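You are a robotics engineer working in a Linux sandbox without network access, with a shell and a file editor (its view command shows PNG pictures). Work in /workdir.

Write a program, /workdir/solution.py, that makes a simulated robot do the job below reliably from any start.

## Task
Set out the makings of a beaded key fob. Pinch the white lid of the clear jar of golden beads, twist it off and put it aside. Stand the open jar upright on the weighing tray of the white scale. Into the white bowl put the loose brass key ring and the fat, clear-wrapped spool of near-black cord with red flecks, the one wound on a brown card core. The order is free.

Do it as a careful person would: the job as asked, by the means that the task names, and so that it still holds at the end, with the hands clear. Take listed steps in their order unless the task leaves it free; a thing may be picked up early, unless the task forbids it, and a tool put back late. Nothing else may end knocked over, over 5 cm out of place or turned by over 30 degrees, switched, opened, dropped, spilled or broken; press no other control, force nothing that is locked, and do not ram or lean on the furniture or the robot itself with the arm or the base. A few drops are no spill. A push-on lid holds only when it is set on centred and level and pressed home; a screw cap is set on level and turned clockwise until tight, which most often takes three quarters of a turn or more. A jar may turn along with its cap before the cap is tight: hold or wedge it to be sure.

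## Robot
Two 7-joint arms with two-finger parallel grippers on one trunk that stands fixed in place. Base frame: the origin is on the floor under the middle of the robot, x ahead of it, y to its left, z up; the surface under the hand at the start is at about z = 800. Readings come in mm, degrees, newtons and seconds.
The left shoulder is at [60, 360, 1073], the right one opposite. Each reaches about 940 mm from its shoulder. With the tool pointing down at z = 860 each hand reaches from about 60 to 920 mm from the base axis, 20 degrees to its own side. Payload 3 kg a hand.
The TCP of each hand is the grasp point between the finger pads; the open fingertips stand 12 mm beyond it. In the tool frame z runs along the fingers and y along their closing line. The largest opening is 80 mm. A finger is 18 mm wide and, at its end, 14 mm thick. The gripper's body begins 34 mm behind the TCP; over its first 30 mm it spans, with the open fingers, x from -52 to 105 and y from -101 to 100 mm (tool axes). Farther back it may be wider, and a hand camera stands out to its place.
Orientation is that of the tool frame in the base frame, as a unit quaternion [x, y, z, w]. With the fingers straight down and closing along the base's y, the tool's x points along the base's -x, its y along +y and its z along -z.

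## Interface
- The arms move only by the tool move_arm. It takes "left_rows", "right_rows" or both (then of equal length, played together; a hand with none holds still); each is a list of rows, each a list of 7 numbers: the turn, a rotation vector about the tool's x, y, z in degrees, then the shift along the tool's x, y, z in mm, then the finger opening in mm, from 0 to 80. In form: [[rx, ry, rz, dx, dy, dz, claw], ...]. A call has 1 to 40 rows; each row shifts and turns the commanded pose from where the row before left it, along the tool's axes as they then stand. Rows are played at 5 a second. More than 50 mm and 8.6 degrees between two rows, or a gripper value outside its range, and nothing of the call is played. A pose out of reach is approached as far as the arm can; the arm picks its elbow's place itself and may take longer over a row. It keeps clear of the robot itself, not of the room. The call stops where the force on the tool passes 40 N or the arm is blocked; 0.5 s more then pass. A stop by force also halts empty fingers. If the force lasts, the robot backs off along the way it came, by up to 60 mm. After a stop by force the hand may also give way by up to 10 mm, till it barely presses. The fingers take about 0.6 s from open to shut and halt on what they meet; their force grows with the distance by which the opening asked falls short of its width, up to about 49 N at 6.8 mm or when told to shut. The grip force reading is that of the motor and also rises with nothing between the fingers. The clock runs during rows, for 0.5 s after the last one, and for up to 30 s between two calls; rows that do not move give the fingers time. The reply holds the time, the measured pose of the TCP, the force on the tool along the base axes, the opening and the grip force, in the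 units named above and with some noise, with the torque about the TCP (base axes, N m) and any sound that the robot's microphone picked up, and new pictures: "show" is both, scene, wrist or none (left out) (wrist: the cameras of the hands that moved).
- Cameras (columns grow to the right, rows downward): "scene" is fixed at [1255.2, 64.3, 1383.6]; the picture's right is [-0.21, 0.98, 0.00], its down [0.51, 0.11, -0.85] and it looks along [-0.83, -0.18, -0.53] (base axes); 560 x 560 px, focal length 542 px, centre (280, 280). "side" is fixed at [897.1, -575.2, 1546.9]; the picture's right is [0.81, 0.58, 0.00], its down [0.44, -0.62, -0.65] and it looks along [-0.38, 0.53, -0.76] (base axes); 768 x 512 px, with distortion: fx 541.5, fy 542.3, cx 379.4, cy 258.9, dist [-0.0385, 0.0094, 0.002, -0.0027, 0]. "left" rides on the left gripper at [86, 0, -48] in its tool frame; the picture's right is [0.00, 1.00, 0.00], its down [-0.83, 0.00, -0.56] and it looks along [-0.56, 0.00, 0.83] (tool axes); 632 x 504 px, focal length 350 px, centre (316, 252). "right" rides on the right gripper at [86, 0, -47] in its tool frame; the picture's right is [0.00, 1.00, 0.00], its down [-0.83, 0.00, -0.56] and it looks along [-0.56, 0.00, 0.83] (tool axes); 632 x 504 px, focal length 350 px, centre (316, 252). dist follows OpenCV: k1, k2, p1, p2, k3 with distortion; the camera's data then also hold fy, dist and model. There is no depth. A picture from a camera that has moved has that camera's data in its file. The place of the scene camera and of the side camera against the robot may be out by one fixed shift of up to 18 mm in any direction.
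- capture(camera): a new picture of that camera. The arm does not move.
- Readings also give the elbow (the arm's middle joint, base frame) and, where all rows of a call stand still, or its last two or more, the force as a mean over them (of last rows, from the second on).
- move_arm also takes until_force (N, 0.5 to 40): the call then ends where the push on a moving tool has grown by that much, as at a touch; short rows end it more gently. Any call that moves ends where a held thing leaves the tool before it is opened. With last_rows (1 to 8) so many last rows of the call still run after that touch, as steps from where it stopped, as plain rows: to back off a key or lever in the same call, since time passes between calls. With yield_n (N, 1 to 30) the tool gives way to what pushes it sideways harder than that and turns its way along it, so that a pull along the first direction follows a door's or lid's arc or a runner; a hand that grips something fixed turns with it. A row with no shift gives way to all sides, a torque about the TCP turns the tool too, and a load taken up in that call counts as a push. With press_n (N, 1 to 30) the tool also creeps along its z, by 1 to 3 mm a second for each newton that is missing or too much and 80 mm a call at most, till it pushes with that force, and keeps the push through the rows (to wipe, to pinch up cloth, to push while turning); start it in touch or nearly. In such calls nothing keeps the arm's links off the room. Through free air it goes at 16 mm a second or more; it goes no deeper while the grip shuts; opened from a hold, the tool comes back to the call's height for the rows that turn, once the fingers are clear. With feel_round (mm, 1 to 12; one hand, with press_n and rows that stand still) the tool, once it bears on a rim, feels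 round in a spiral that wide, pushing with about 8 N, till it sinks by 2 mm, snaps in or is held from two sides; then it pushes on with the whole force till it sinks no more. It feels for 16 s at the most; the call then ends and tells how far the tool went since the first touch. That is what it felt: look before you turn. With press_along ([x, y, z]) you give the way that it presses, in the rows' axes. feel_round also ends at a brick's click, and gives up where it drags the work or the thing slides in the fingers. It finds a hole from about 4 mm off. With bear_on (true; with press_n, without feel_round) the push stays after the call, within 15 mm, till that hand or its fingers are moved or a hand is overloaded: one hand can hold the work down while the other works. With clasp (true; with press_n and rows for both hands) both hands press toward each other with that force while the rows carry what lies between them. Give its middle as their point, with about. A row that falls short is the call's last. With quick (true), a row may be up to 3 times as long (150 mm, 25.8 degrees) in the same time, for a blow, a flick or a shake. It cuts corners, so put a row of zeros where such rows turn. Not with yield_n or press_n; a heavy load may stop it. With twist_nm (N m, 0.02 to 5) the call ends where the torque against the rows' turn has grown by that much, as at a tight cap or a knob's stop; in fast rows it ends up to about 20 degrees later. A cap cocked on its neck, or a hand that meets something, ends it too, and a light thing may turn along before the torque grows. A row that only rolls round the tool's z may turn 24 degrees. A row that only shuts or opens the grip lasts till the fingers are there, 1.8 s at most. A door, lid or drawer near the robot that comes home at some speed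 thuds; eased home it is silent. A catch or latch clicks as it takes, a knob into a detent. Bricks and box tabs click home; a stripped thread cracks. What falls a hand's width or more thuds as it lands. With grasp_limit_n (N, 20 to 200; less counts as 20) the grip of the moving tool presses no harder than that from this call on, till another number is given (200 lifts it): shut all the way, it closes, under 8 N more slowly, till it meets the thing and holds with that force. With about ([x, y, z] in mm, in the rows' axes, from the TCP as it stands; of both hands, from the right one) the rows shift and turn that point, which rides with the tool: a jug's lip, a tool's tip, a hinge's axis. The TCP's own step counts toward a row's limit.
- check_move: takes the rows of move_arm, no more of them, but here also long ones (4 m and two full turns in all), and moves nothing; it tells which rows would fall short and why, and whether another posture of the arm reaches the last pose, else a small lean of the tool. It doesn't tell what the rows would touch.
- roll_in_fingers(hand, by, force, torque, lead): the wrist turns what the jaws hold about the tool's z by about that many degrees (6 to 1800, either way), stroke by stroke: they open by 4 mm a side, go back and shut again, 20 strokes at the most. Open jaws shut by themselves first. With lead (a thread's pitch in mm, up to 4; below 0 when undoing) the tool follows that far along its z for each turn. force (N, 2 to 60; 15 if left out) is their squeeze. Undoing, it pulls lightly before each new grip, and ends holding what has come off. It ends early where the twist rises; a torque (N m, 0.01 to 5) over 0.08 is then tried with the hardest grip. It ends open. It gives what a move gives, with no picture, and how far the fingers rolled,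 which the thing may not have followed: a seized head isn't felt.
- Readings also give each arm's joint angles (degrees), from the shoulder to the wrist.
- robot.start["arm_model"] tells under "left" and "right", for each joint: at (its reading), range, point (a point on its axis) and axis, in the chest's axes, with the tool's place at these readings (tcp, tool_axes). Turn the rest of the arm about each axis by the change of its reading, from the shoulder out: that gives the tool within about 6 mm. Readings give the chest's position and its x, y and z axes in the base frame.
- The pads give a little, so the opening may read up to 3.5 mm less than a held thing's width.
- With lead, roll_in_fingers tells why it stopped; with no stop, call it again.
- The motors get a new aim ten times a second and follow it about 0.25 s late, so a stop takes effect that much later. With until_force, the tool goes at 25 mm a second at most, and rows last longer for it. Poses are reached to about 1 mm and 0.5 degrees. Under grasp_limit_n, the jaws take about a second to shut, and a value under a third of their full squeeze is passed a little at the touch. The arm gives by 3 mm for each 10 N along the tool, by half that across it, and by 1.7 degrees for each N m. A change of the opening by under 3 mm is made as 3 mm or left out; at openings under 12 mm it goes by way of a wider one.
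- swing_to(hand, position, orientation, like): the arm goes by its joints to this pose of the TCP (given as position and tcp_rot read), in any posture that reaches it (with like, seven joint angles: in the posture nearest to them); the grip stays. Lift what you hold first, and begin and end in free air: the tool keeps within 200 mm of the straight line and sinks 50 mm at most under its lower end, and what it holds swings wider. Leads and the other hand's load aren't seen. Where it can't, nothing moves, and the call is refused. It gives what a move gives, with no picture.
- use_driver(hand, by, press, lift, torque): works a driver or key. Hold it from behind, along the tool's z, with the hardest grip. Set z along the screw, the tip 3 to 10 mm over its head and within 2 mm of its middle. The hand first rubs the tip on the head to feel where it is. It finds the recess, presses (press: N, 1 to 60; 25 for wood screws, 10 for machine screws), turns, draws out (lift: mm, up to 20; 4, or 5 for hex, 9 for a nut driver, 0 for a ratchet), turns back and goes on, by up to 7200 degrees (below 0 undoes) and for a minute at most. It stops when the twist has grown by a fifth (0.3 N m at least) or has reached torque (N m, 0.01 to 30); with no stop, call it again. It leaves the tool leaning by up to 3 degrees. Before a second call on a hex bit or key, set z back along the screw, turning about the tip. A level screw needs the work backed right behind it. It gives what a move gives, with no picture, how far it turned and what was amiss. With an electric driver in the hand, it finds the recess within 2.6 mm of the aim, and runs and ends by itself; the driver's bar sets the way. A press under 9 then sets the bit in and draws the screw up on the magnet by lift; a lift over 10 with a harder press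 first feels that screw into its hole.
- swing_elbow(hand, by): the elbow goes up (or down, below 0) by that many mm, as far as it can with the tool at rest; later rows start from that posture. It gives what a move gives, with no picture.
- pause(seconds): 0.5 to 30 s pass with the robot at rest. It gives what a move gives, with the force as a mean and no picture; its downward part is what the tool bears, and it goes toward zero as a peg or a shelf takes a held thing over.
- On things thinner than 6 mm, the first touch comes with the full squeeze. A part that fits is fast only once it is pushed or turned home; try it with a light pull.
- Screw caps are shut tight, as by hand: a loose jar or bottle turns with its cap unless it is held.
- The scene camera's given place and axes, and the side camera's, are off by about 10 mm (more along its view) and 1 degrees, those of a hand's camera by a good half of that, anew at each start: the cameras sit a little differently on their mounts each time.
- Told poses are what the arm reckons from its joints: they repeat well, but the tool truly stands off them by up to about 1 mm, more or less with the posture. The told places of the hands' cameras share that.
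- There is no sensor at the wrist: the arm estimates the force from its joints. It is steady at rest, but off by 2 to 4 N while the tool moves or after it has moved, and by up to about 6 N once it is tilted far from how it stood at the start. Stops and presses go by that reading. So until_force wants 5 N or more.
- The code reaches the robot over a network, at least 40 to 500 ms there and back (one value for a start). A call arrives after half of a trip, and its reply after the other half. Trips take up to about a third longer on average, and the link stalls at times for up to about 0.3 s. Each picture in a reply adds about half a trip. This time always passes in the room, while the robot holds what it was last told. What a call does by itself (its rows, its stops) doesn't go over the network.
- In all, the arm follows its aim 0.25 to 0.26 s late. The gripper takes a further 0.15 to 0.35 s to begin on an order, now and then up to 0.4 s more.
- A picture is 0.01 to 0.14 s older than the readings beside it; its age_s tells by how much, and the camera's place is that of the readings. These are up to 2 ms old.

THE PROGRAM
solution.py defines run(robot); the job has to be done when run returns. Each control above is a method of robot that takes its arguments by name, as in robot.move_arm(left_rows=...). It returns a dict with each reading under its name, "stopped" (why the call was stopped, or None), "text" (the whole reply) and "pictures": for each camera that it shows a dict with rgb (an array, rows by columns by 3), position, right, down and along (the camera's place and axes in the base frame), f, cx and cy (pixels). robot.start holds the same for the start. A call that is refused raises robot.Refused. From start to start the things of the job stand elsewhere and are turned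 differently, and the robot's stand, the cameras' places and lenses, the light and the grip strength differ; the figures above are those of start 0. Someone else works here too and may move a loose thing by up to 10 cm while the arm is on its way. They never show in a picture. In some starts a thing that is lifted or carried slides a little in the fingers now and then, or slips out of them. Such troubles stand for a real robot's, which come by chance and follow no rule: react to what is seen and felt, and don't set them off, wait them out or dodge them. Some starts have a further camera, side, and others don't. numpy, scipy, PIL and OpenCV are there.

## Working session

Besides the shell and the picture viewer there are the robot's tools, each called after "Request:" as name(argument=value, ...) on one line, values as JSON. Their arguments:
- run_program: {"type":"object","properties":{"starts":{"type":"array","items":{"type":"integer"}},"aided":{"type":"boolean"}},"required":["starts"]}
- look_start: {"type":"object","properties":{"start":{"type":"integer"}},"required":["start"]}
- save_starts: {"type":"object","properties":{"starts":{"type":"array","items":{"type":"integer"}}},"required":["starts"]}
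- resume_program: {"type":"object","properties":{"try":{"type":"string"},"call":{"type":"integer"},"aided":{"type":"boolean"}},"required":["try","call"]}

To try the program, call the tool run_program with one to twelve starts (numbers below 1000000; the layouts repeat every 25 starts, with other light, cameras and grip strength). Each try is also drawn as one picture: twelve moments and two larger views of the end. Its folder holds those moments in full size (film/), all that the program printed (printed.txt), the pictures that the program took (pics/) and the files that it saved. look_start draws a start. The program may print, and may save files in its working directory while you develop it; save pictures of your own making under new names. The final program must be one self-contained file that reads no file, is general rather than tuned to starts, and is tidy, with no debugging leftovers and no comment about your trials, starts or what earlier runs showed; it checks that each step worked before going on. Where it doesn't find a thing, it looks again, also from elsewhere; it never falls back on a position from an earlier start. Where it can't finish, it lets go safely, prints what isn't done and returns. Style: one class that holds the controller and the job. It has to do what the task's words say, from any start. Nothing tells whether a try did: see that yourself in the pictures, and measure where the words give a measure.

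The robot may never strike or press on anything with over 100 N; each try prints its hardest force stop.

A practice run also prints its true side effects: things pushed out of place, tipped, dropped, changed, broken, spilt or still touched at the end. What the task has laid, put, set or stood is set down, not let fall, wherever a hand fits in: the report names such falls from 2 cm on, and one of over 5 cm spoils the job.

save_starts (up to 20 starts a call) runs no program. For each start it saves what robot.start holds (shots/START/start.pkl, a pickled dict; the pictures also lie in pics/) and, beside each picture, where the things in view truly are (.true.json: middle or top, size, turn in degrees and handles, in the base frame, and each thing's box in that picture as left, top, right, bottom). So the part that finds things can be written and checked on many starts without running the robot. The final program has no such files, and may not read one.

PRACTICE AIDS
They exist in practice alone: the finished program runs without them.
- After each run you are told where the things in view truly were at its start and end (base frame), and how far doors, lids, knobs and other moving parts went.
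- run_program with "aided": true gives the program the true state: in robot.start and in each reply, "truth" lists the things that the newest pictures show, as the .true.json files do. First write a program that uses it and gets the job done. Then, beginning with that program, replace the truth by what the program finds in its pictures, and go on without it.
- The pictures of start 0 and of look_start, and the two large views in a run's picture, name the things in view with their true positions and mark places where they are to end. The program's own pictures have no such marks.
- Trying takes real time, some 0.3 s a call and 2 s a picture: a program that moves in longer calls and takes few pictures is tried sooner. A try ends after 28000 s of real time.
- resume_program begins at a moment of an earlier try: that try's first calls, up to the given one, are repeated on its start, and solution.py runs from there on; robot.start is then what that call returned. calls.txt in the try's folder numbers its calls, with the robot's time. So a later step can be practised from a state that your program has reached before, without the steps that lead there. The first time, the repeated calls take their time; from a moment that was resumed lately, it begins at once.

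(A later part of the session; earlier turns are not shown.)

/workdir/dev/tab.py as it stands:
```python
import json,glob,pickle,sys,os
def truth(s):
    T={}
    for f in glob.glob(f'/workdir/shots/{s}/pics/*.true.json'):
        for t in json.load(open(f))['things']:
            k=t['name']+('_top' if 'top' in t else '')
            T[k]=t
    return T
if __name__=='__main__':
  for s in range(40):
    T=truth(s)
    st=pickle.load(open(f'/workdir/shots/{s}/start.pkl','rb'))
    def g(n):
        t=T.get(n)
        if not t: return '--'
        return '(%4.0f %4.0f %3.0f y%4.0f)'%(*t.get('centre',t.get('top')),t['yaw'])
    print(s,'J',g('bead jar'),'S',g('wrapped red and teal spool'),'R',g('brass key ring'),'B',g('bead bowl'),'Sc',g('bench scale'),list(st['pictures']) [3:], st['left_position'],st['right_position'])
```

```bash
cd /workdir; ls; ls dev runs; cat dev/base.py; cat dev/vis.py
```

```text
dev
pics
runs
shots
solution.py
start0
dev:
aided1.py
base.py
data.py
e1.py
e2.py
e2b.py
e3.py
f1.py
f2.py
mont.py
sheet.py
tab.py
vis.py

runs:
003_start0
004_start0
005_start0
006_start0
007_start0
008_start1
008_start10
008_start13
008_start2
008_start20
008_start3
008_start4
008_start5
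008_start6
008_start8
import numpy as np, cv2, pickle
from scipy.spatial.transform import Rotation as Rot

def down(yaw):
    return Rot.from_euler('z', yaw, degrees=True).as_matrix() @ np.diag([-1., 1., -1.])

class Ctl:
    def __init__(s, robot):
        s.r = robot; s.st = robot.start; s.n = 0
        s.grip = {h: s.st[h+'_opening'] for h in ('left', 'right')}
        s.T = {}
        s.take(s.st)
    def take(s, rep):
        s.st = rep
        for t in rep.get('truth', []) or []:
            s.T[t['name'] + ('_top' if 'top' in t else '')] = t
        return rep
    def pose(s, h):
        return np.array(s.st[h+'_position'], float), Rot.from_quat(s.st[h+'_tcp_rot']).as_matrix()
    def rows(s, h, p, R, claw, step=45., turn=8.):
        p0, R0 = s.pose(h)
        R = R0 if R is None else R
        rv = Rot.from_matrix(R0.T @ R).as_rotvec()
        d = np.asarray(p, float) - p0
        n = int(max(1, np.ceil(np.linalg.norm(d)/step), np.ceil(np.degrees(np.linalg.norm(rv))/turn)))
        out = []
        for i in range(n):
            Ri = R0 @ Rot.from_rotvec(rv*i/n).as_matrix()
            out.append([*np.degrees(rv/n), *(Ri.T @ d/n), claw])
        return [[float(v) for v in r] for r in out]
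    def go(s, h, p, R=None, claw=None, step=45., turn=8., **k):
        if claw is not None: s.grip[h] = claw
        rep = s.take(s.r.move_arm(**{h+'_rows': s.rows(h, p, R, s.grip[h], step, turn)}, **k))
        s.log(h, 'go %s' % np.round(p, 1))
        return rep
    def raw(s, h, rows, **k):
        s.grip[h] = rows[-1][6]
        rep = s.take(s.r.move_arm(**{h+'_rows': rows}, **k)); s.log(h, 'raw'); return rep
    def log(s, h, w):
        st = s.st
        e = Rot.from_matrix(s.pose(h)[1] @ np.diag([-1., 1., -1.])).as_euler('xyz', degrees=True)
        print('%.1f' % st['t'], h[0], w, '->', st[h+'_position'], np.round(e, 1), 'F', st[h+'_wrist_force'], 'M', st[h+'_wrist_torque'], 'o', st[h+'_opening'], st[h+'_grip_force'], st['stopped'] or '')
    def snap(s, cam, tag=''):
        rep = s.r.capture(camera=cam)
        for t in rep.get('truth', []) or []:
            s.T[t['name'] + ('_top' if 'top' in t else '')] = t
        pic = rep['pictures'][cam]
        s.n += 1
        pickle.dump(dict(pic=pic, cam=cam, pose=s.pose(cam) if cam in s.grip else None, truth=dict(s.T)), open('snap_%03d_%s_%s.pkl' % (s.n, cam, tag), 'wb'))
        return rep
from types import SimpleNamespace
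import cv2
import numpy as np
from scipy.optimize import minimize

BENCH = 800.0
AREA = (440.0, 880.0, -620.0, 500.0)
LID_R, LID_TOP, LID_H = 25.5, 96.0, 15.0
MOUTH_R, JAR_H, JAR_R = 22.0, 93.0, 30.0
BOWL_R, BOWL_H = 54.0, 46.0
RING_R = 11.0


class Vis:
    def __init__(self):
        self.tint = {}

    def study(self, hand, pic, rows=352):
        log = np.log(cv2.GaussianBlur(pic['rgb'].astype(np.float32), (0, 0), 0.7) + 4)
        maps = np.dstack([log[..., 2] - log[..., :2].mean(2), log[..., 0] - log[..., 1], log.mean(2)])
        view = SimpleNamespace(pic=pic, maps=maps, rows=rows, eye=np.asarray(pic['position'], float))
        plan = self.plan(view, BENCH, AREA, 4.0)
        chroma = np.stack([plan.blue[plan.seen], plan.red[plan.seen]], 1)
        tint = self.tint.get(hand)
        if tint is None:
            core = self.plan(view, BENCH, (570, 760, -500, 450), 4.0)
            tint = np.array([np.percentile(core.blue[core.seen], 35), np.median(core.red[core.seen])])
        for _ in range(4):
            near = np.abs(chroma - tint).max(1) < 0.07
            if near.sum() > 300:
                tint = np.median(chroma[near], 0)
        self.tint.setdefault(hand, tint)
        maps[..., :2] -= tint
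        return view

    @staticmethod
    def project(view, points):
        pic = view.pic
        d = np.asarray(points, float) - view.eye
        depth = np.maximum(d @ pic['along'], 1e-3)
        return np.stack([pic['cx'] + pic['f'] * (d @ pic['right']) / depth,
                         pic['cy'] + pic['f'] * (d @ pic['down']) / depth], -1)

    def sample(self, view, points):
        uv = np.clip(self.project(view, points), -9, 9999).astype(np.float32)
        u, v = uv[..., 0], uv[..., 1]
        got = cv2.remap(view.maps, u, v, cv2.INTER_LINEAR, borderMode=cv2.BORDER_REPLICATE)
        seen = (u >= 0) & (u <= view.maps.shape[1] - 1) & (v >= 0) & (v <= view.rows)
        return SimpleNamespace(blue=got[..., 0], red=got[..., 1], light=got[..., 2], seen=seen, xy=points[..., :2])

    def plan(self, view, z, box, step):
        x, y = np.meshgrid(np.arange(box[0], box[1], step), np.arange(box[2], box[3], step), indexing='ij')
        return self.sample(view, np.dstack([x, y, np.full_like(x, z, dtype=float)]))

    def rings(self, view, xy, z, radii):
        turn = np.linspace(0, 2 * np.pi, 48, endpoint=False)
        r = np.asarray(radii, float)[:, None]
        x, y = xy[0] + r * np.cos(turn), xy[1] + r * np.sin(turn)
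        return self.sample(view, np.dstack([x, y, np.zeros_like(x) + np.reshape(z, (-1, 1))]))

    @staticmethod
    def around(xy, half):
        return xy[0] - half, xy[0] + half, xy[1] - half, xy[1] + half

    def circles(self, view, z, radii, box, step, count):
        pad = max(radii) + 3 * step
        plan = self.plan(view, z, (box[0] - pad, box[1] + pad, box[2] - pad, box[3] + pad), step)
        field = 0
        for layer, weight in ((plan.blue, 1.5), (plan.red, 1.5), (plan.light, 1.0)):
            layer = cv2.GaussianBlur(layer, (0, 0), 1.0) * weight
            field = field + (cv2.Sobel(layer, -1, 0, 1) + 1j * cv2.Sobel(layer, -1, 1, 0)) ** 2 / 64
        size = np.abs(field) + 1e-9
        field = field / size * np.sqrt(size) / (np.sqrt(size) + 0.04) * plan.seen
        scores = []
        for radius in radii:
            n = int(radius / step) + 3
            i, j = np.mgrid[-n:n + 1, -n:n + 1]
            band = np.exp(-0.5 * ((np.hypot(i, j) - radius / step) / 0.6) ** 2)
            kernel = band / band.sum() * np.exp(2j * np.arctan2(j, i))
            scores.append(sum(cv2.filter2D(part(field).astype(np.float32), -1, part(kernel).astype(np.float32),
                                           borderType=cv2.BORDER_CONSTANT) for part in (np.real, np.imag)))
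        which, score = np.argmax(scores, 0), np.max(scores, 0)
        cut = int(pad / step)
        inner = np.zeros(score.shape, bool)
        inner[cut:-cut, cut:-cut] = True
        span = 2 * int(0.3 * radii[0] / step) + 1
        peaks = np.argwhere((score >= cv2.dilate(score, np.ones((span, span)))) & inner & (score > 0.05))
        found = []
        for i, j in sorted(peaks, key=lambda p: -score[p[0], p[1]])[:count]:
            top = np.maximum(score[i - 1:i + 2, j - 1:j + 2] - 0.8 * score[i, j], 0)
            xy = (plan.xy[i - 1:i + 2, j - 1:j + 2] * top[..., None]).sum((0, 1)) / top.sum()
            found.append((float(score[i, j]), xy, radii[which[i, j]]))
        return found

    def silhouette(self, view, a, b, radius):
        a, b = np.asarray(a, float), np.asarray(b, float)
        across = np.linalg.svd((b - a)[None])[2][1:]
        turn = np.linspace(0, 2 * np.pi, 24, endpoint=False)
        rim = radius * np.stack([np.cos(turn), np.sin(turn)], 1) @ across
        uv = np.clip(self.project(view, np.vstack([a + rim, b + rim])), -2000, 2000)
        mask = np.zeros(view.maps.shape[:2], np.uint8)
        cv2.fillConvexPoly(mask, cv2.convexHull(np.round(uv * 8).astype(np.int32)), 1, shift=3)
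        mask[view.rows:] = 0
        return mask > 0

    def column(self, view, xy, low, high, radius):
        return self.silhouette(view, [*xy, low], [*xy, high], radius)

    @staticmethod
    def share(flags, where):
        return float(flags[where].mean()) if where.any() else 0.0

    def beads_under(self, view, xy, base, closed):
        body = self.column(view, xy, base + 4, base + 58, 25)
        if closed:
            body &= ~self.column(view, xy, base + 75, base + LID_TOP, LID_R + 1)
        return self.share(view.maps[..., 0] < -0.18, body)

    def find_lid(self, view, box, top, step):
        best = None
        for score, xy, radius in self.circles(view, top, np.arange(22, 27.1, step), box, step, 12):
            face = self.rings(view, xy, top, [5, 11, 17])
            beyond = self.rings(view, xy, top, [31])
            white = self.share((face.blue > 0.1) & (np.abs(face.red + 0.04) < 0.09), face.seen)
            even = np.std(face.blue[face.seen]) if face.seen.any() else 1
            bright = np.median(face.light) - np.median(beyond.light)
            beads = self.beads_under(view, xy, top - LID_TOP, True)
            self.dbg.append((xy, score, white, even, bright, beads, face.seen.mean()))
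        return best

    def find_band(self, view, box, base, step):
        z = base + 77
        for score, xy, radius in self.circles(view, z, np.arange(21, 28.1, step), box, step, 12):
            band = self.rings(view, xy, z, [22.5, 24, 25.5])
            inside = self.rings(view, xy, z, [6, 12, 17])
            white = self.share(band.blue.max(0) > 0.08, band.seen[1])
            gold = self.share(inside.blue < -0.15, inside.seen)
            self.dbg.append((xy, score, white, gold, self.beads_under(view, xy, base, False), band.seen.mean()))

    def find_bowl(self, view, box, step):
        z = BENCH + BOWL_H
        for score, xy, radius in self.circles(view, z, np.arange(50, 58.1, step), box, step, 6):
            wall = self.rings(view, xy, z, [radius - 12, radius - 6])
            beyond = self.rings(view, xy, z, [radius + 7])
            white = self.share((wall.blue > 0.1) & (wall.red < 0.0), wall.seen)
            self.dbg.append((xy, score, white, self.share(beyond.blue < 0.1, beyond.seen), wall.seen.mean()))

    def find_ring(self, view, box, z, step):
        plan = self.plan(view, z, (box[0] - 20, box[1] + 20, box[2] - 20, box[3] + 20), step)
        n = int(20 / step)
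        r = np.hypot(*np.mgrid[-n:n + 1, -n:n + 1]) * step
        wire, rest = np.abs(r - RING_R) < 2, (r < 6) | ((r > 16) & (r < 20))
        response = cv2.filter2D(np.clip(-plan.blue, -0.3, 0.5) * plan.seen, -1, wire / wire.sum() - rest / rest.sum())
        response[:n], response[-n:], response[:, :n], response[:, -n:] = 0, 0, 0, 0
        peaks = np.argwhere((response >= cv2.dilate(response, np.ones((n, n)))) & (response > 0.03))
        for i, j in sorted(peaks, key=lambda p: -response[p[0], p[1]])[:12]:
            xy = plan.xy[i, j]
            metal = self.rings(view, xy, z, [9.5, 11, 12.5])
            hole = self.rings(view, xy, z, [2, 5])
            beyond = self.rings(view, xy, z, [18])
            ground = np.median(hole.blue)
            gold = np.mean(metal.blue.min(0) < ground - 0.1)
            plain = np.mean((np.abs(beyond.blue - ground) < 0.08) & (np.abs(beyond.red - np.median(hole.red)) < 0.06))
            self.dbg.append((xy, response[i, j], gold, plain, ground, np.median(hole.red), metal.seen.mean()))

    @staticmethod
    def foreign(blue, red):
        return np.hypot(blue / 0.10, red / 0.06)

    @staticmethod
    def bar(angle, length, width, step, reach):
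        n = int(reach / step)
        i, j = np.mgrid[-n:n + 1, -n:n + 1] * step
        c, s = np.cos(np.radians(angle)), np.sin(np.radians(angle))
        return (np.abs(i * c + j * s) <= length / 2) & (np.abs(j * c - i * s) <= width / 2)

    def find_spool(self, view, box):
        step, reach = 2.0, 60
        plan = self.plan(view, BENCH + 18, (box[0] - reach, box[1] + reach, box[2] - reach, box[3] + reach), step)
        odd = np.clip(self.foreign(plan.blue, plan.red) - 0.5, 0, 1)
        bare = (odd < 0.2) & plan.seen
        ground = cv2.GaussianBlur(plan.light * bare, (0, 0), 15) / (cv2.GaussianBlur(bare * 1.0, (0, 0), 15) + 1e-6)
        dark = plan.light < ground - 0.55
        cord = dark & (plan.blue > -0.05) & (plan.blue < 0.35) & (plan.red > -0.04)
        body = (np.maximum(odd, dark) * plan.seen).astype(np.float32)
        angles = np.arange(0, 180, 15)
        scores = []
        for angle in angles:
            inside = self.bar(angle, 60, 28, step, reach)
            margin = self.bar(angle, 106, 62, step, reach) & ~self.bar(angle, 90, 44, step, reach)
            scores.append(cv2.filter2D(body, -1, inside / inside.sum() - 0.6 * margin / margin.sum()))
        which, score = np.argmax(scores, 0), np.max(scores, 0)
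        n = int(reach / step)
        score[:n], score[-n:], score[:, :n], score[:, -n:] = 0, 0, 0, 0
        for i, j in np.argwhere((score >= cv2.dilate(score, np.ones((15, 15)))) & (score > 0.45)):
            cut = np.s_[i - n:i + n + 1, j - n:j + n + 1]
            inside = self.bar(angles[which[i, j]], 60, 28, step, reach)
            whole = self.bar(angles[which[i, j]], 84, 32, step, reach)
            d = inside & dark[cut] & (plan.blue[cut] > -0.05)
            if d.sum() < 20: continue
            core = (plan.blue[cut] < 0.03) & (plan.red[cut] > 0.06)
            self.dbg.append((plan.xy[i, j], score[i, j], cord[cut][inside].mean(), np.median(plan.blue[cut][d]), np.median(plan.red[cut][d]),
                             np.median((plan.light - ground)[cut][d]), core[whole].mean(), (plan.blue[cut] < -0.2)[whole].mean(), plan.seen[cut][whole].mean()))

    def find_scale(self, view):
        step = 3.0
        plan = self.plan(view, BENCH + 18, AREA, step)
        white = ((plan.blue > 0.1) & (plan.red < 0.02) & plan.seen).astype(np.uint8)
        white = cv2.morphologyEx(white, cv2.MORPH_CLOSE, np.ones((3, 3)))
        white = cv2.morphologyEx(white, cv2.MORPH_OPEN, cv2.getStructuringElement(cv2.MORPH_ELLIPSE, (15, 15)), borderValue=0)
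        for contour in cv2.findContours(white, cv2.RETR_EXTERNAL, cv2.CHAIN_APPROX_NONE)[0]:
            (j, i), (w, h), angle = cv2.minAreaRect(contour)
            self.dbg.append((np.array([AREA[0] + i * step, AREA[2] + j * step]), cv2.contourArea(contour) / max(w * h, 1), min(w, h) * step, max(w, h) * step))
```

```bash
cd /workdir; cat solution.py; cat dev/data.py dev/sheet.py dev/e3.py
```

```text
import numpy as np, cv2, pickle
from scipy.spatial.transform import Rotation as Rot

def print(*a):
    open('log.txt','a').write(' '.join(str(x) for x in a)+'\n')

def down(yaw):
    return Rot.from_euler('z', yaw, degrees=True).as_matrix() @ np.diag([-1., 1., -1.])

class Ctl:
    def __init__(s, robot):
        s.r = robot; s.st = robot.start; s.n = 0
        s.grip = {h: s.st[h+'_opening'] for h in ('left', 'right')}
        s.T = {}
        s.take(s.st)
    def take(s, rep):
        s.st = rep
        for t in rep.get('truth', []) or []:
            s.T[t['name'] + ('_top' if 'top' in t else '')] = t
        return rep
    def pose(s, h):
        return np.array(s.st[h+'_position'], float), Rot.from_quat(s.st[h+'_tcp_rot']).as_matrix()
    def rows(s, h, p, R, claw, step=45., turn=8.):
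        p0, R0 = s.pose(h)
        R = R0 if R is None else R
        rv = Rot.from_matrix(R0.T @ R).as_rotvec()
        d = np.asarray(p, float) - p0
        n = int(max(1, np.ceil(np.linalg.norm(d)/step), np.ceil(np.degrees(np.linalg.norm(rv))/turn)))
        out = []
        for i in range(n):
            Ri = R0 @ Rot.from_rotvec(rv*i/n).as_matrix()
            out.append([*np.degrees(rv/n), *(Ri.T @ d/n), claw])
        return [[float(v) for v in r] for r in out]
    def go(s, h, p, R=None, claw=None, step=45., turn=8., **k):
        if claw is not None: s.grip[h] = claw
        rep = s.take(s.r.move_arm(**{h+'_rows': s.rows(h, p, R, s.grip[h], step, turn)}, **k))
        s.log(h, 'go %s' % np.round(p, 1))
        return rep
    def raw(s, h, rows, **k):
        s.grip[h] = rows[-1][6]
        rep = s.take(s.r.move_arm(**{h+'_rows': rows}, **k)); s.log(h, 'raw'); return rep
    def log(s, h, w):
        st = s.st
        e = Rot.from_matrix(s.pose(h)[1] @ np.diag([-1., 1., -1.])).as_euler('xyz', degrees=True)
        print('%.1f' % st['t'], h[0], w, '->', st[h+'_position'], np.round(e, 1), 'F', st[h+'_wrist_force'], 'M', st[h+'_wrist_torque'], 'o', st[h+'_opening'], st[h+'_grip_force'], st['stopped'] or '')
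    def snap(s, cam, tag=''):
        rep = s.r.capture(camera=cam)
        for t in rep.get('truth', []) or []:
            s.T[t['name'] + ('_top' if 'top' in t else '')] = t
        pic = rep['pictures'][cam]
        s.n += 1
        pickle.dump(dict(pic=pic, cam=cam, pose=s.pose(cam) if cam in s.grip else None, truth=dict(s.T)), open('snap_%03d_%s_%s.pkl' % (s.n, cam, tag), 'wb'))
        return rep

def rx(a): return Rot.from_euler('x', a, degrees=True).as_matrix()
SP = 'wrapped red and teal spool'

class Job(Ctl):
    def snap(s, cam, tag=''):
        old = {k: v.get('centre') for k, v in s.T.items()}
        rep = Ctl.snap(s, cam, tag)
        for k in ('bead jar', 'bead jar lid', SP, 'brass key ring', 'bead bowl', 'bench scale'):
            if k in s.T and old.get(k) is not None and np.linalg.norm(np.subtract(old[k], s.T[k]['centre'])) > 1.5:
                print('      %s: %s -> %s yaw %s tilt %s' % (k, old[k], s.T[k]['centre'], s.T[k]['yaw'], s.T[k]['tilt']))
        return rep
    def xy(s, n): return np.array(s.T[n]['centre'][:2])
    def hover(s, h, n, z, yaw, tag):
        for i in range(3):
            p = s.xy(n)
            s.go(h, [*p, z], down(yaw))
            s.snap(h, tag)
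            if np.linalg.norm(p - s.xy(n)) < 2: break
        return s.xy(n)
    def shut(s, h): s.raw(h, [[0]*7]*2)
    def open(s, h, w): s.raw(h, [[0]*6+[w]]*2)
    def up(s, h, z, step=15):
        p = s.pose(h)[0]; s.go(h, [p[0], p[1], z], step=step)
    def job(s):
        s.go('left', [540, 220, 1130], down(0)); s.snap('left', 'survey')
        s.go('right', [540, -230, 1130], down(0)); s.snap('right', 'survey')
        s.go('left', [480, 330, 1130], down(0))
        s.hover('right', 'bead jar', 956, 45, 'lid')
        s.hover('right', 'bead jar', 956, -45, 'lid')
        p = s.hover('right', 'bead jar', 956, 0, 'lid')
        s.go('right', [*p, 892], step=15); s.snap('right', 'lidlow')
        s.shut('right')
        s.up('right', 955); s.snap('right', 'jarheld')
        sc = s.xy('bench scale'); bowl = s.xy('bead bowl')
        best = None
        for x in np.arange(sc[0]-70, sc[0]+70, 10):
            for y in np.arange(-300, 0, 10):
                q = np.array([x, y])
                clear = min(np.linalg.norm(q-bowl)-55, np.linalg.norm(q-s.xy(SP))-45, np.linalg.norm(q-s.xy('brass key ring'))-15)
                cost = -min(clear, 90) + max(0, np.linalg.norm(q-[60, 360])-740) + 0.05*np.linalg.norm(q-[60, 360])
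                if best is None or cost < best[0]: best = cost, q
        W = best[1]
        G = np.array([W[0], min(W[1], bowl[1]-160), 920.]); T = rx(40); a = T[:, 2]
        s.go('right', G + a*67, T @ down(30), step=25, turn=5); s.snap('right', 'vheld')
        RL = T @ np.array([[0, 1, 0], [0, 0, -1], [-1, 0, 0.]])
        s.go('left', G - RL[:, 2]*110 + [0, 0, 30], RL)
        s.go('left', G - RL[:, 2]*70, RL); s.snap('left', 'vlook')
        s.go('left', G - RL[:, 2]*1, RL, step=10)
        s.shut('left'); s.snap('right', 'vboth')
        s.raw('right', [[0, 0, -6, 0, 0, -0.06, 0]]*20); s.snap('right', 'vturned')
        s.open('left', 80)
        s.go('left', G - RL[:, 2]*110)
        s.go('left', [480, 330, 1130], down(0))
        s.go('right', [*W, 955], down(40), step=25, turn=6)
        s.go('right', [*W, 910], down(-110)); s.snap('right', 'beforeset')
        s.go('right', [*W, 885], step=4, until_force=6); s.snap('right', 'set')
        s.raw('right', [[0]*7]*8+[[0, 0, -8.4, 0, 0, 0, 0]]*30, press_n=25)
        s.raw('right', [[0, 0, 0, 0, 0, -5, 0]]*6); s.snap('right', 'lidoff')
        s.up('right', 935); s.snap('right', 'lidoff2')
        L = W + [0, -130]
        if np.linalg.norm(L - s.xy(SP)) < 110: L = np.array([sc[0]-85, L[1]])
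        s.go('right', [*L, 935], down(0), step=30); s.snap('right', 'lidcarry')
        s.go('right', [*L, 825], step=25)
        s.go('right', [*L, 805], step=4, until_force=6)
        s.open('right', 70)
        s.up('right', 900, 30); s.snap('right', 'liddown')
        s.go('right', [480, -400, 1100], down(0), 80)
        s.hover('left', 'bench scale', 1000, 0, 'scale')
        s.hover('left', 'bead jar', 953, -45, 'open')
        s.hover('left', 'bead jar', 953, 30, 'open')
        p = s.hover('left', 'bead jar', 953, -20, 'open')
        s.go('left', [*p, 866], step=15); s.snap('left', 'openlow')
        s.shut('left')
        s.up('left', 930); s.snap('left', 'openheld')
        q = np.array(s.T['bench scale pan_top']['top'][:2])
        s.go('left', [*q, 930], down(0), step=20); s.snap('left', 'openover')
        s.go('left', [*q, 896], step=15)
        s.go('left', [*q, 875], step=4, until_force=6)
        s.open('left', 80)
        s.up('left', 975, 25); s.snap('left', 'onscale')
        s.go('left', [480, 330, 1130], down(0))
        # ring
        d = s.xy('bead bowl') - s.xy('brass key ring')
        yaw = np.degrees(np.arctan2(d[1], d[0]))
        if np.linalg.norm(d) > 160: yaw = 0
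        s.hover('right', 'bead bowl', 940, 0, 'bowl')
        s.hover('right', 'brass key ring', 940, yaw, 'ring')
        s.grip['right'] = 48
        p = s.hover('right', 'brass key ring', 865, yaw, 'ring')
        s.go('right', [*p, 822], step=20); s.snap('right', 'ringlow')
        s.go('right', [*p, 805], step=3, until_force=6)
        s.raw('right', [[0, 0, 0, 0, 0, -0.8, 48]])
        s.shut('right')
        s.up('right', 890); s.snap('right', 'ringheld')
        q = s.hover('right', 'bead bowl', 900, 0, 'ringover')
        s.go('right', [*q, 845], step=20)
        s.go('right', [*q, 826], step=4, until_force=6)
        s.open('right', 34)
        s.up('right', 900, 25); s.snap('right', 'ringin')
        s.grip['right'] = 80
        s.hover('right', SP, 960, 0, 'spool')
        yaw = (s.T[SP]['yaw'] + 90 + 90) % 180 - 90
        p = s.hover('right', SP, 890, yaw, 'spool')
        s.go('right', [*p, 820], step=15); s.snap('right', 'spoollow')
        s.shut('right')
        s.up('right', 900); s.snap('right', 'spoolheld')
        q = s.hover('right', 'bead bowl', 915, 0, 'spoolover')
        s.go('right', [*q, 860], step=20)
        s.go('right', [*q, 820], step=4, until_force=6); s.snap('right', 'spoolset')
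        s.open('right', s.st['right_opening']+12)
        s.up('right', 930, 25); s.snap('right', 'spoolin')
        s.go('right', [540, -230, 1130], down(0), 80); s.snap('right', 'final')
        s.go('left', [540, 220, 1130], down(0)); s.snap('left', 'final')

def run(robot):
    np.set_printoptions(suppress=True)
    Job(robot).job()
import pickle,glob,json,os,numpy as np
from tab import truth
SP='wrapped red and teal spool'
def starts():
    for s in range(200):
        f=f'/workdir/shots/{s}/start.pkl'
        if not os.path.exists(f): continue
        st=pickle.load(open(f,'rb'))
        T={}
        for q in (s%25, s%25+25, s):
            T.update(truth(q))
        for c in ('left','right'):
            yield dict(pic=st['pictures'][c],cam=c,truth=T,name=f's{s}{c[0]}',tag='start',run=f's{s}')
def snaps(pat='*',tag='*'):
    for f in sorted(glob.glob(f'/workdir/runs/{pat}/snap_*_{tag}.pkl')):
        d=pickle.load(open(f,'rb'))
        if d['cam'] not in('left','right'): continue
        d['run']=f.split('/')[-2]; d['tag']=f[:-4].split('_')[-1]
        d['name']=d['run'].replace('_start','/')+':'+os.path.basename(f)[5:8]+d['cam'][0]+d['tag']
        yield d
def project(pic,P):
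    d=np.asarray(P,float)-pic['position']
    w=d@pic['along']
    return np.stack([pic['cx']+pic['f']*(d@pic['right'])/w,pic['cy']+pic['f']*(d@pic['down'])/w],-1)
import pickle,glob,sys,cv2,numpy as np,os
def sheet(files,out,n=4,w=474):
    ims=[]
    for f in files:
        d=pickle.load(open(f,'rb')); im=d['pic']['rgb'][...,::-1].copy()
        im=cv2.resize(im,(w,w*504//632),interpolation=cv2.INTER_AREA)
        cv2.putText(im,f.split('/')[-2][:12]+' '+os.path.basename(f)[5:-4],(4,16),0,0.5,(0,255,255),1); ims.append(im)
    while len(ims)%n: ims.append(ims[0]*0)
    cv2.imwrite(out,np.vstack([np.hstack(ims[i:i+n]) for i in range(0,len(ims),n)]))
if __name__=='__main__':
    fs=[]
    for run in sys.argv[1].split(','):
      for t in sys.argv[2].split(','): fs+=sorted(glob.glob(f'/workdir/runs/{run}*/snap_*_{t}.pkl'))[-1:]
    sheet(fs,'/tmp/a.png')
from data import *
from vis import *
import sys,itertools,collections
V=None;run=None
pos=collections.defaultdict(list);neg=collections.defaultdict(list);miss=collections.defaultdict(list)
for d in itertools.chain(starts(),snaps()):
    if d['run']!=run: V=Vis(); run=d['run']
    T=d['truth']
    if d['tag'] not in('start','survey','lid','open','bowl','ring','final','liddown','scale','spool'): continue
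    if d['run'][:3]<'007' and d['run'][0]!='s': continue
    v=V.study(d['cam'],d['pic'])
    jobs=[('spool',SP,818,40,lambda:V.find_spool(v,AREA)),('scale','bench scale',818,112,lambda:V.find_scale(v))]
    for k,n,z,r,f in jobs:
        if n not in T: continue
        if k=='spool' and d['tag']=='final' and T[n]['centre'][2]>830: continue
        V.dbg=[]; f(); xy=np.array(T[n]['centre'][:2])+([8,-9] if k=='spool' and d['tag']!='final' else [0,0])
        vis=V.rings(v,xy,z,[r+8]).seen.mean()>.9
        hit=False
        for c in sorted(V.dbg,key=lambda c:-c[1]):
            e=np.linalg.norm(c[0]-xy)
            if e<25:
                if not hit and vis: pos[k].append((d['name'],c[1:],e))
                hit=True
            elif e>45: neg[k].append((d['name'],c[1:],c[0]-(T['bench scale']['centre'][:2])))
        if vis and not hit: miss[k].append(d['name'])
pickle.dump((pos,neg,miss),open('/tmp/e3.pkl','wb'))
np.set_printoptions(suppress=True,linewidth=200,precision=2)
for k in pos:
    P=np.array([p[1] for p in pos[k]]);N=np.array([p[1] for p in neg[k]])
    print(k,len(P),len(N),'miss',miss[k]); print(np.percentile(P,[0,5,50,95,100],axis=0))
for p in sorted(pos['spool'],key=lambda p:p[1][0])[:6]: print(p[0],np.array(p[1]))
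print('neg')
for p in sorted([p for p in neg['spool'] if p[1][1]>.2 and p[1][6]<.15 and p[1][3]>-.02],key=lambda p:-p[1][0])[:14]: print(p[0],np.array(p[1]),p[2])
for p in neg['scale']:
    if 150<p[1][1]<190 and 200<p[1][2]<240 and p[1][0]>.85: print(p)
```

```bash
cd /workdir; python3 dev/sheet.py 008_start1,008_start5,008_start13 survey,spool,spoolheld,spoolin; ls runs/008_start1; cat runs/008_start1/log.txt | cut -c1-220 | head -70
```

```text
calls.txt
film
film.png
log.txt
pics
printed.txt
snap_001_left_survey.pkl
snap_002_right_survey.pkl
snap_003_right_lid.pkl
snap_004_right_lid.pkl
snap_005_right_lid.pkl
snap_006_right_lidlow.pkl
snap_007_right_jarheld.pkl
snap_008_right_vheld.pkl
snap_009_left_vlook.pkl
snap_010_right_vboth.pkl
snap_011_right_vturned.pkl
snap_012_right_beforeset.pkl
snap_013_right_set.pkl
snap_014_right_lidoff.pkl
snap_015_right_lidoff2.pkl
snap_016_right_lidcarry.pkl
snap_017_right_liddown.pkl
snap_018_left_scale.pkl
snap_019_left_open.pkl
snap_020_left_open.pkl
snap_021_left_open.pkl
snap_022_left_openlow.pkl
snap_023_left_openheld.pkl
snap_024_left_openover.pkl
snap_025_left_onscale.pkl
snap_026_right_bowl.pkl
snap_027_right_ring.pkl
snap_028_right_ring.pkl
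snap_029_right_ringlow.pkl
snap_030_right_ringheld.pkl
snap_031_right_ringover.pkl
snap_032_right_ringin.pkl
snap_033_right_spool.pkl
snap_034_right_spool.pkl
snap_035_right_spoollow.pkl
snap_036_right_spoolheld.pkl
snap_037_right_spoolover.pkl
snap_038_right_spoolset.pkl
snap_039_right_spoolin.pkl
snap_040_right_final.pkl
snap_041_left_final.pkl
solution.py
2.2 l go [ 540  220 1130] -> [540.5, 219.7, 1129.7] [ 0.   0.  -0.1] F [-1.8, -0.2, -1.5] M [-0.19, -0.19, -0.06] o 80.0 0.1 
4.0 r go [ 540 -230 1130] -> [540.4, -229.9, 1129.4] [-0.1 -0.1 -0.1] F [1.5, -0.4, -0.9] M [-0.19, -0.19, -0.12] o 80.0 0.1 
5.6 l go [ 480  330 1130] -> [479.8, 330.3, 1130.3] [-0.2 -0.1 -0.1] F [-1.2, -1.7, 0.6] M [0.02, -0.23, 0.03] o 80.0 0.1 
7.6 r go [ 690. -250.  956.] -> [690.5, -249.6, 957.1] [ 0.2  0.3 45. ] F [1.1, -0.5, -0.3] M [-0.19, -0.12, -0.06] o 80.0 0.1 
11.1 r go [ 690. -250.  956.] -> [689.1, -250.1, 955.5] [  0.1  -0.2 -44.9] F [0.9, 0.1, -0.3] M [-0.24, -0.04, -0.05] o 80.0 0.0 
13.4 r go [ 690. -250.  956.] -> [689.4, -249.9, 955.6] [-0.1 -0.2  0.2] F [0.8, 1.9, -0.1] M [-0.26, -0.2, 0.07] o 80.0 0.1 
15.5 r go [ 690. -250.  892.] -> [690.8, -249.5, 892.6] [-0.1 -0.3  0. ] F [0.6, 2.7, 0.3] M [-0.26, 0.02, -0.07] o 80.0 0.1 
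18.1 r raw -> [690.8, -249.4, 892.8] [ 0.  -0.3  0. ] F [0.7, 2.6, 0.2] M [-0.25, 0.03, -0.08] o 49.9 38.9 
19.8 r go [ 690.8 -249.4  955. ] -> [690.5, -249.5, 955.1] [ 0.  -0.3  0. ] F [0.8, -0.3, -0.5] M [-0.02, -0.03, -0.1] o 49.9 38.8 
22.9 r go [ 540.  -233.1  971.3] -> [541.0, -233.6, 971.6] [ 36.1 -18.8  23.9] F [3.9, -0.7, -2.8] M [0.06, 0.24, 0.16] o 49.9 39.3 
26.6 l go [ 540.  -105.7 1020.7] -> [539.3, -105.6, 1020.7] [ -0.1 -49.8 -90.1] F [-0.5, 0.1, -1.1] M [-0.15, 0.14, 0.14] o 80.0 0.2 
28.5 l go [ 540.  -136.4  965. ] -> [539.2, -136.0, 964.2] [  0.2 -50.3 -90.3] F [1.3, -0.5, -1.2] M [0.0, 0.19, 0.06] o 80.0 0.0 
31.0 l go [ 540.  -189.2  920.6] -> [540.2, -189.2, 921.0] [ -0.2 -49.8 -89.5] F [0.1, -0.3, -1.2] M [0.13, 0.2, 0.13] o 80.0 0.0 
33.0 l raw -> [539.8, -189.2, 920.6] [ -0.2 -49.8 -89.5] F [0.7, -0.5, -0.7] M [0.16, 0.24, 0.11] o 57.6 38.5 
38.2 r raw -> [540.1, -234.5, 972.6] [-35.7 -18.8 156.5] F [0.7, 1.5, -3.5] M [-0.19, 0.14, 0.18] o 49.9 38.8 
40.1 l raw -> [539.7, -188.8, 920.9] [ -0.2 -50.1 -89.5] F [0.1, -0.7, 0.0] M [0.17, 0.2, 0.19] o 80.0 0.0 
42.2 l go [ 540.  -105.7  990.7] -> [541.9, -106.6, 992.0] [ -0.1 -49.9 -89.8] F [-1.8, -1.8, -1.3] M [0.12, 0.21, 0.39] o 80.0 0.0 
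45.7 l go [ 480  330 1130] -> [478.5, 329.9, 1129.6] [-0.3 -0.1 -0.1] F [0.3, -0.7, -2.4] M [-0.02, 0.06, 0.07] o 80.0 0.0 
50.4 r go [ 540. -190.  955.] -> [540.3, -190.0, 954.4] [ 0.2  0.4 40.3] F [1.5, 1.9, 0.9] M [-0.25, -0.07, 0.01] o 49.9 39.3 
55.5 r go [ 540. -190.  910.] -> [539.8, -190.1, 911.9] [   0.1    0.5 -110.1] F [0.7, -0.9, 1.1] M [-0.13, 0.01, -0.17] o 49.9 38.9 
57.9 r go [ 540. -190.  885.] -> [540.2, -189.8, 894.2] [   0.2    0.4 -110. ] F [0.0, 0.4, 2.6] M [-0.15, 0.02, 0.01] o 49.9 39.0 stopped in row 6 (right hand): the force on the tool changed by as much as was asked; the
66.6 r raw -> [542.0, -188.4, 893.6] [ -0.6   0.3 141.5] F [-0.2, 0.6, 17.0] M [0.06, -0.33, 0.09] o 50.2 39.2 
68.5 r raw -> [539.4, -190.2, 914.3] [ -0.4   0.1 141.5] F [0.3, -1.0, -0.3] M [0.03, -0.01, -0.3] o 49.9 38.9 
70.1 r go [ 539.4 -190.2  935. ] -> [539.3, -190.1, 935.2] [ -0.4   0.1 141.5] F [2.0, 0.2, 0.3] M [-0.08, 0.12, -0.22] o 49.9 38.8 
74.8 r go [ 540. -320.  935.] -> [541.0, -319.6, 935.4] [ 0.2 -0.   0.5] F [0.1, -1.4, 0.6] M [0.15, -0.13, -0.12] o 49.9 38.4 
76.8 r go [ 540. -320.  825.] -> [540.3, -320.6, 825.1] [ 0.2 -0.1  0.1] F [0.6, 0.2, 0.2] M [-0.31, -0.03, 0.04] o 49.3 36.4 
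78.8 r go [ 540. -320.  805.] -> [539.7, -320.0, 812.1] [ 0.1 -0.   0.1] F [1.7, -0.2, -0.5] M [-0.15, 0.03, -0.03] o 49.3 36.1 stopped in row 6 (right hand): the force on the tool changed by as much as was asked; the co
80.1 r raw -> [539.7, -320.0, 812.1] [ 0.1 -0.   0.1] F [1.5, 0.0, -1.0] M [-0.13, 0.03, -0.05] o 70.4 0.1 
81.4 r go [ 539.7 -320.   900. ] -> [539.2, -320.1, 900.1] [ 0.1 -0.1  0.1] F [-1.3, -0.3, 0.5] M [0.1, -0.33, -0.11] o 70.4 0.1 
83.5 r go [ 480 -400 1100] -> [481.3, -399.5, 1100.2] [0.  0.  0.2] F [1.5, -1.9, -0.7] M [0.06, -0.12, -0.18] o 80.0 0.0 
86.2 l go [ 610.  190. 1000.] -> [609.5, 190.7, 1000.4] [ 0.   0.  -0.1] F [-1.4, -0.7, -1.6] M [-0.09, -0.14, -0.01] o 80.0 0.0 
89.3 l go [ 540. -189.  953.] -> [540.4, -188.7, 952.9] [ -0.    0.1 -44.9] F [0.1, 0.7, -0.7] M [-0.08, -0.12, 0.19] o 80.0 0.0 
93.2 l go [ 540. -189.  953.] -> [541.1, -189.2, 952.0] [-0.2  0.2 29.8] F [0.0, -0.5, -1.8] M [0.08, 0.05, 0.1] o 80.0 0.0 
95.8 l go [ 540. -189.  953.] -> [539.6, -189.1, 953.5] [  0.3  -0.3 -20. ] F [-2.0, -2.0, -0.6] M [0.12, -0.26, 0.07] o 80.0 0.0 
98.1 l go [ 540. -189.  866.] -> [539.7, -188.9, 866.0] [  0.3  -0.3 -19.9] F [-1.9, -0.6, -1.2] M [0.04, -0.15, 0.25] o 80.0 0.0 
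100.5 l raw -> [539.7, -188.7, 865.9] [  0.4  -0.3 -19.9] F [-2.2, -0.7, 1.1] M [0.06, -0.18, 0.2] o 57.6 39.0 
102.3 l go [ 539.7 -188.7  930. ] -> [540.5, -188.0, 929.0] [  0.3  -0.2 -19.9] F [-0.4, -0.9, -2.5] M [0.17, -0.03, -0.04] o 57.6 38.9 
107.4 l go [628. 190. 930.] -> [627.0, 190.0, 930.4] [0.5 0.2 0.5] F [-0.6, -1.8, -1.9] M [0.05, -0.04, 0.07] o 57.6 38.8 
109.1 l go [628. 190. 896.] -> [627.8, 190.1, 896.3] [-0.1  0.   0.3] F [-0.3, -1.6, -1.7] M [-0.01, -0.17, 0.1] o 57.6 38.9 
111.0 l go [628. 190. 875.] -> [628.4, 189.7, 884.0] [0.  0.  0.3] F [1.4, -1.3, -1.1] M [0.0, 0.26, 0.02] o 57.6 39.0 stopped in row 6 (left hand): the force on the tool changed by as much as was asked; the commanded po
112.5 l raw -> [628.4, 189.6, 884.1] [0.  0.  0.3] F [1.3, -1.4, -1.1] M [-0.01, 0.26, 0.03] o 79.7 0.0 
114.1 l go [628.4 189.6 975. ] -> [628.2, 189.9, 974.8] [-0.  -0.1  0.3] F [-0.7, -2.3, -1.8] M [0.17, 0.02, 0.03] o 79.7 0.1 
117.1 l go [ 480  330 1130] -> [481.9, 328.8, 1130.6] [ 0.1  0.3 -0.1] F [-1.3, -2.8, -1.4] M [0.21, 0.05, 0.08] o 79.7 0.1 
120.1 r go [576.  15. 940.] -> [575.8, 15.4, 940.9] [-0.2  0.1 -0. ] F [2.1, -0.9, 1.9] M [-0.01, 0.07, -0.07] o 80.0 0.0 
122.8 r go [513. -88. 940.] -> [513.4, -88.7, 938.5] [-0.  -0.5 58.6] F [0.5, -0.6, 0.1] M [-0.08, 0.1, 0.01] o 80.0 0.1 
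124.8 r go [513. -88. 865.] -> [512.8, -87.7, 865.0] [ 0.2 -0.1 58.3] F [0.1, -1.5, -1.2] M [-0.04, -0.21, -0.14] o 48.0 0.0 
126.5 r go [513. -88. 822.] -> [513.1, -88.1, 822.1] [ 0.2 -0.1 58.3] F [0.3, 0.1, 0.1] M [-0.16, -0.19, 0.03] o 48.0 0.1 
128.6 r go [513. -88. 805.] -> [512.8, -88.2, 812.2] [ 0.1 -0.1 58.3] F [0.4, -1.9, 2.3] M [0.02, -0.08, -0.01] o 48.0 0.0 stopped in row 5 (right hand): the force on the tool changed by as much as was asked; the command
129.6 r raw -> [512.7, -88.0, 813.6] [ 0.2 -0.1 58.3] F [0.6, -1.3, 1.4] M [-0.01, -0.1, -0.08] o 48.0 0.0 
131.6 r raw -> [512.8, -88.4, 813.4] [-0.   0.2 58.3] F [2.1, -2.1, 1.5] M [0.2, 0.06, -0.04] o 24.0 39.0 
133.5 r go [512.8 -88.4 890. ] -> [513.4, -88.3, 889.9] [-0.   0.2 58.3] F [-0.7, 0.6, 0.5] M [-0.21, -0.28, -0.13] o 24.0 39.1 
      brass key ring: [514.0, -88.0, 878.0] -> [513.0, -87.0, 879.0] yaw 175.0 tilt 0
136.2 r go [576.  15. 900.] -> [575.8, 15.1, 899.6] [-0.1  0.1  0.3] F [2.3, -1.9, 1.2] M [-0.08, 0.1, -0.2] o 24.0 39.4 
137.9 r go [576.  15. 845.] -> [575.5, 15.5, 845.5] [-0.1  0.1 -0. ] F [1.1, 0.5, 0.1] M [-0.07, -0.08, -0.13] o 24.0 38.6 
139.7 r go [576.  15. 826.] -> [576.0, 14.8, 826.1] [-0.1  0.1 -0. ] F [0.1, -1.0, 2.9] M [0.11, -0.21, 0.1] o 24.0 39.4 
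141.2 r raw -> [576.0, 14.8, 826.0] [-0.1  0.1 -0. ] F [0.3, -1.0, 2.8] M [0.12, -0.2, 0.1] o 34.2 0.1 
142.6 r go [576.   14.8 900. ] -> [575.8, 14.6, 900.0] [-0.1  0.1  0.1] F [0.8, -2.1, 1.0] M [-0.12, -0.1, -0.12] o 34.2 0.1 
145.4 r go [ 661. -331.  960.] -> [662.1, -330.3, 959.9] [0.  0.  0.3] F [0.6, -0.8, 1.7] M [0.01, -0.15, -0.2] o 80.0 0.0 
146.9 r go [ 661. -331.  890.] -> [660.2, -331.1, 889.7] [-0.1 -0.  -0.3] F [1.2, -1.0, 2.8] M [0.07, -0.02, -0.02] o 80.0 0.0 
149.0 r go [ 661. -331.  820.] -> [661.8, -331.1, 820.7] [-0.2 -0.  -0.3] F [1.4, -0.1, 2.2] M [-0.12, 0.0, 0.1] o 80.0 0.0 
151.1 r raw -> [662.1, -331.1, 820.7] [-0.2 -0.2 -0.3] F [1.5, -0.4, 4.1] M [-0.11, -0.08, 0.07] o 37.4 38.8 
153.0 r go [ 662.1 -331.1  900. ] -> [662.9, -331.8, 899.0] [-0.2 -0.  -0.3] F [-0.5, -1.6, -0.7] M [0.18, -0.05, -0.18] o 37.4 39.1 
155.7 r go [576.  15. 915.] -> [574.6, 15.2, 916.8] [0.1 0.1 0. ] F [0.4, -1.3, -0.8] M [-0.06, -0.16, 0.03] o 37.1 38.6 
157.4 r go [576.  15. 860.] -> [576.7, 14.5, 860.5] [0.2 0.1 0. ] F [0.0, -0.2, 0.6] M [-0.03, -0.22, 0.07] o 37.1 39.2 
159.9 r go [576.  15. 820.] -> [576.7, 14.8, 837.4] [ 0.2 -0.   0.1] F [-1.4, -1.4, 1.5] M [0.11, -0.19, 0.06] o 37.1 39.1 stopped in row 8 (right hand): the force on the tool changed by as much as was asked; the command
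161.8 r raw -> [575.7, 14.3, 837.4] [ 0.2 -0.   0.1] F [-0.5, -1.1, 0.7] M [0.13, -0.19, 0.06] o 49.0 0.0 
163.3 r go [575.7  14.3 930. ] -> [575.5, 14.5, 929.8] [ 0.1 -0.   0.1] F [0.6, 0.6, -0.8] M [-0.21, -0.08, -0.13] o 49.0 0.0 
166.0 r go [ 540 -230 1130] -> [540.2, -230.7, 1129.2] [ 0.3 -0.   0.1] F [0.0, -0.3, -1.3] M [-0.09, -0.13, -0.26] o 80.0 0.1 
167.7 l go [ 540  220 1130] -> [539.8, 219.6, 1130.1] [ 0.2 -0.2  0.1] F [-0.6, -0.4, -1.1] M [0.01, -0.05, 0.04] o 79.7 0.1 
```

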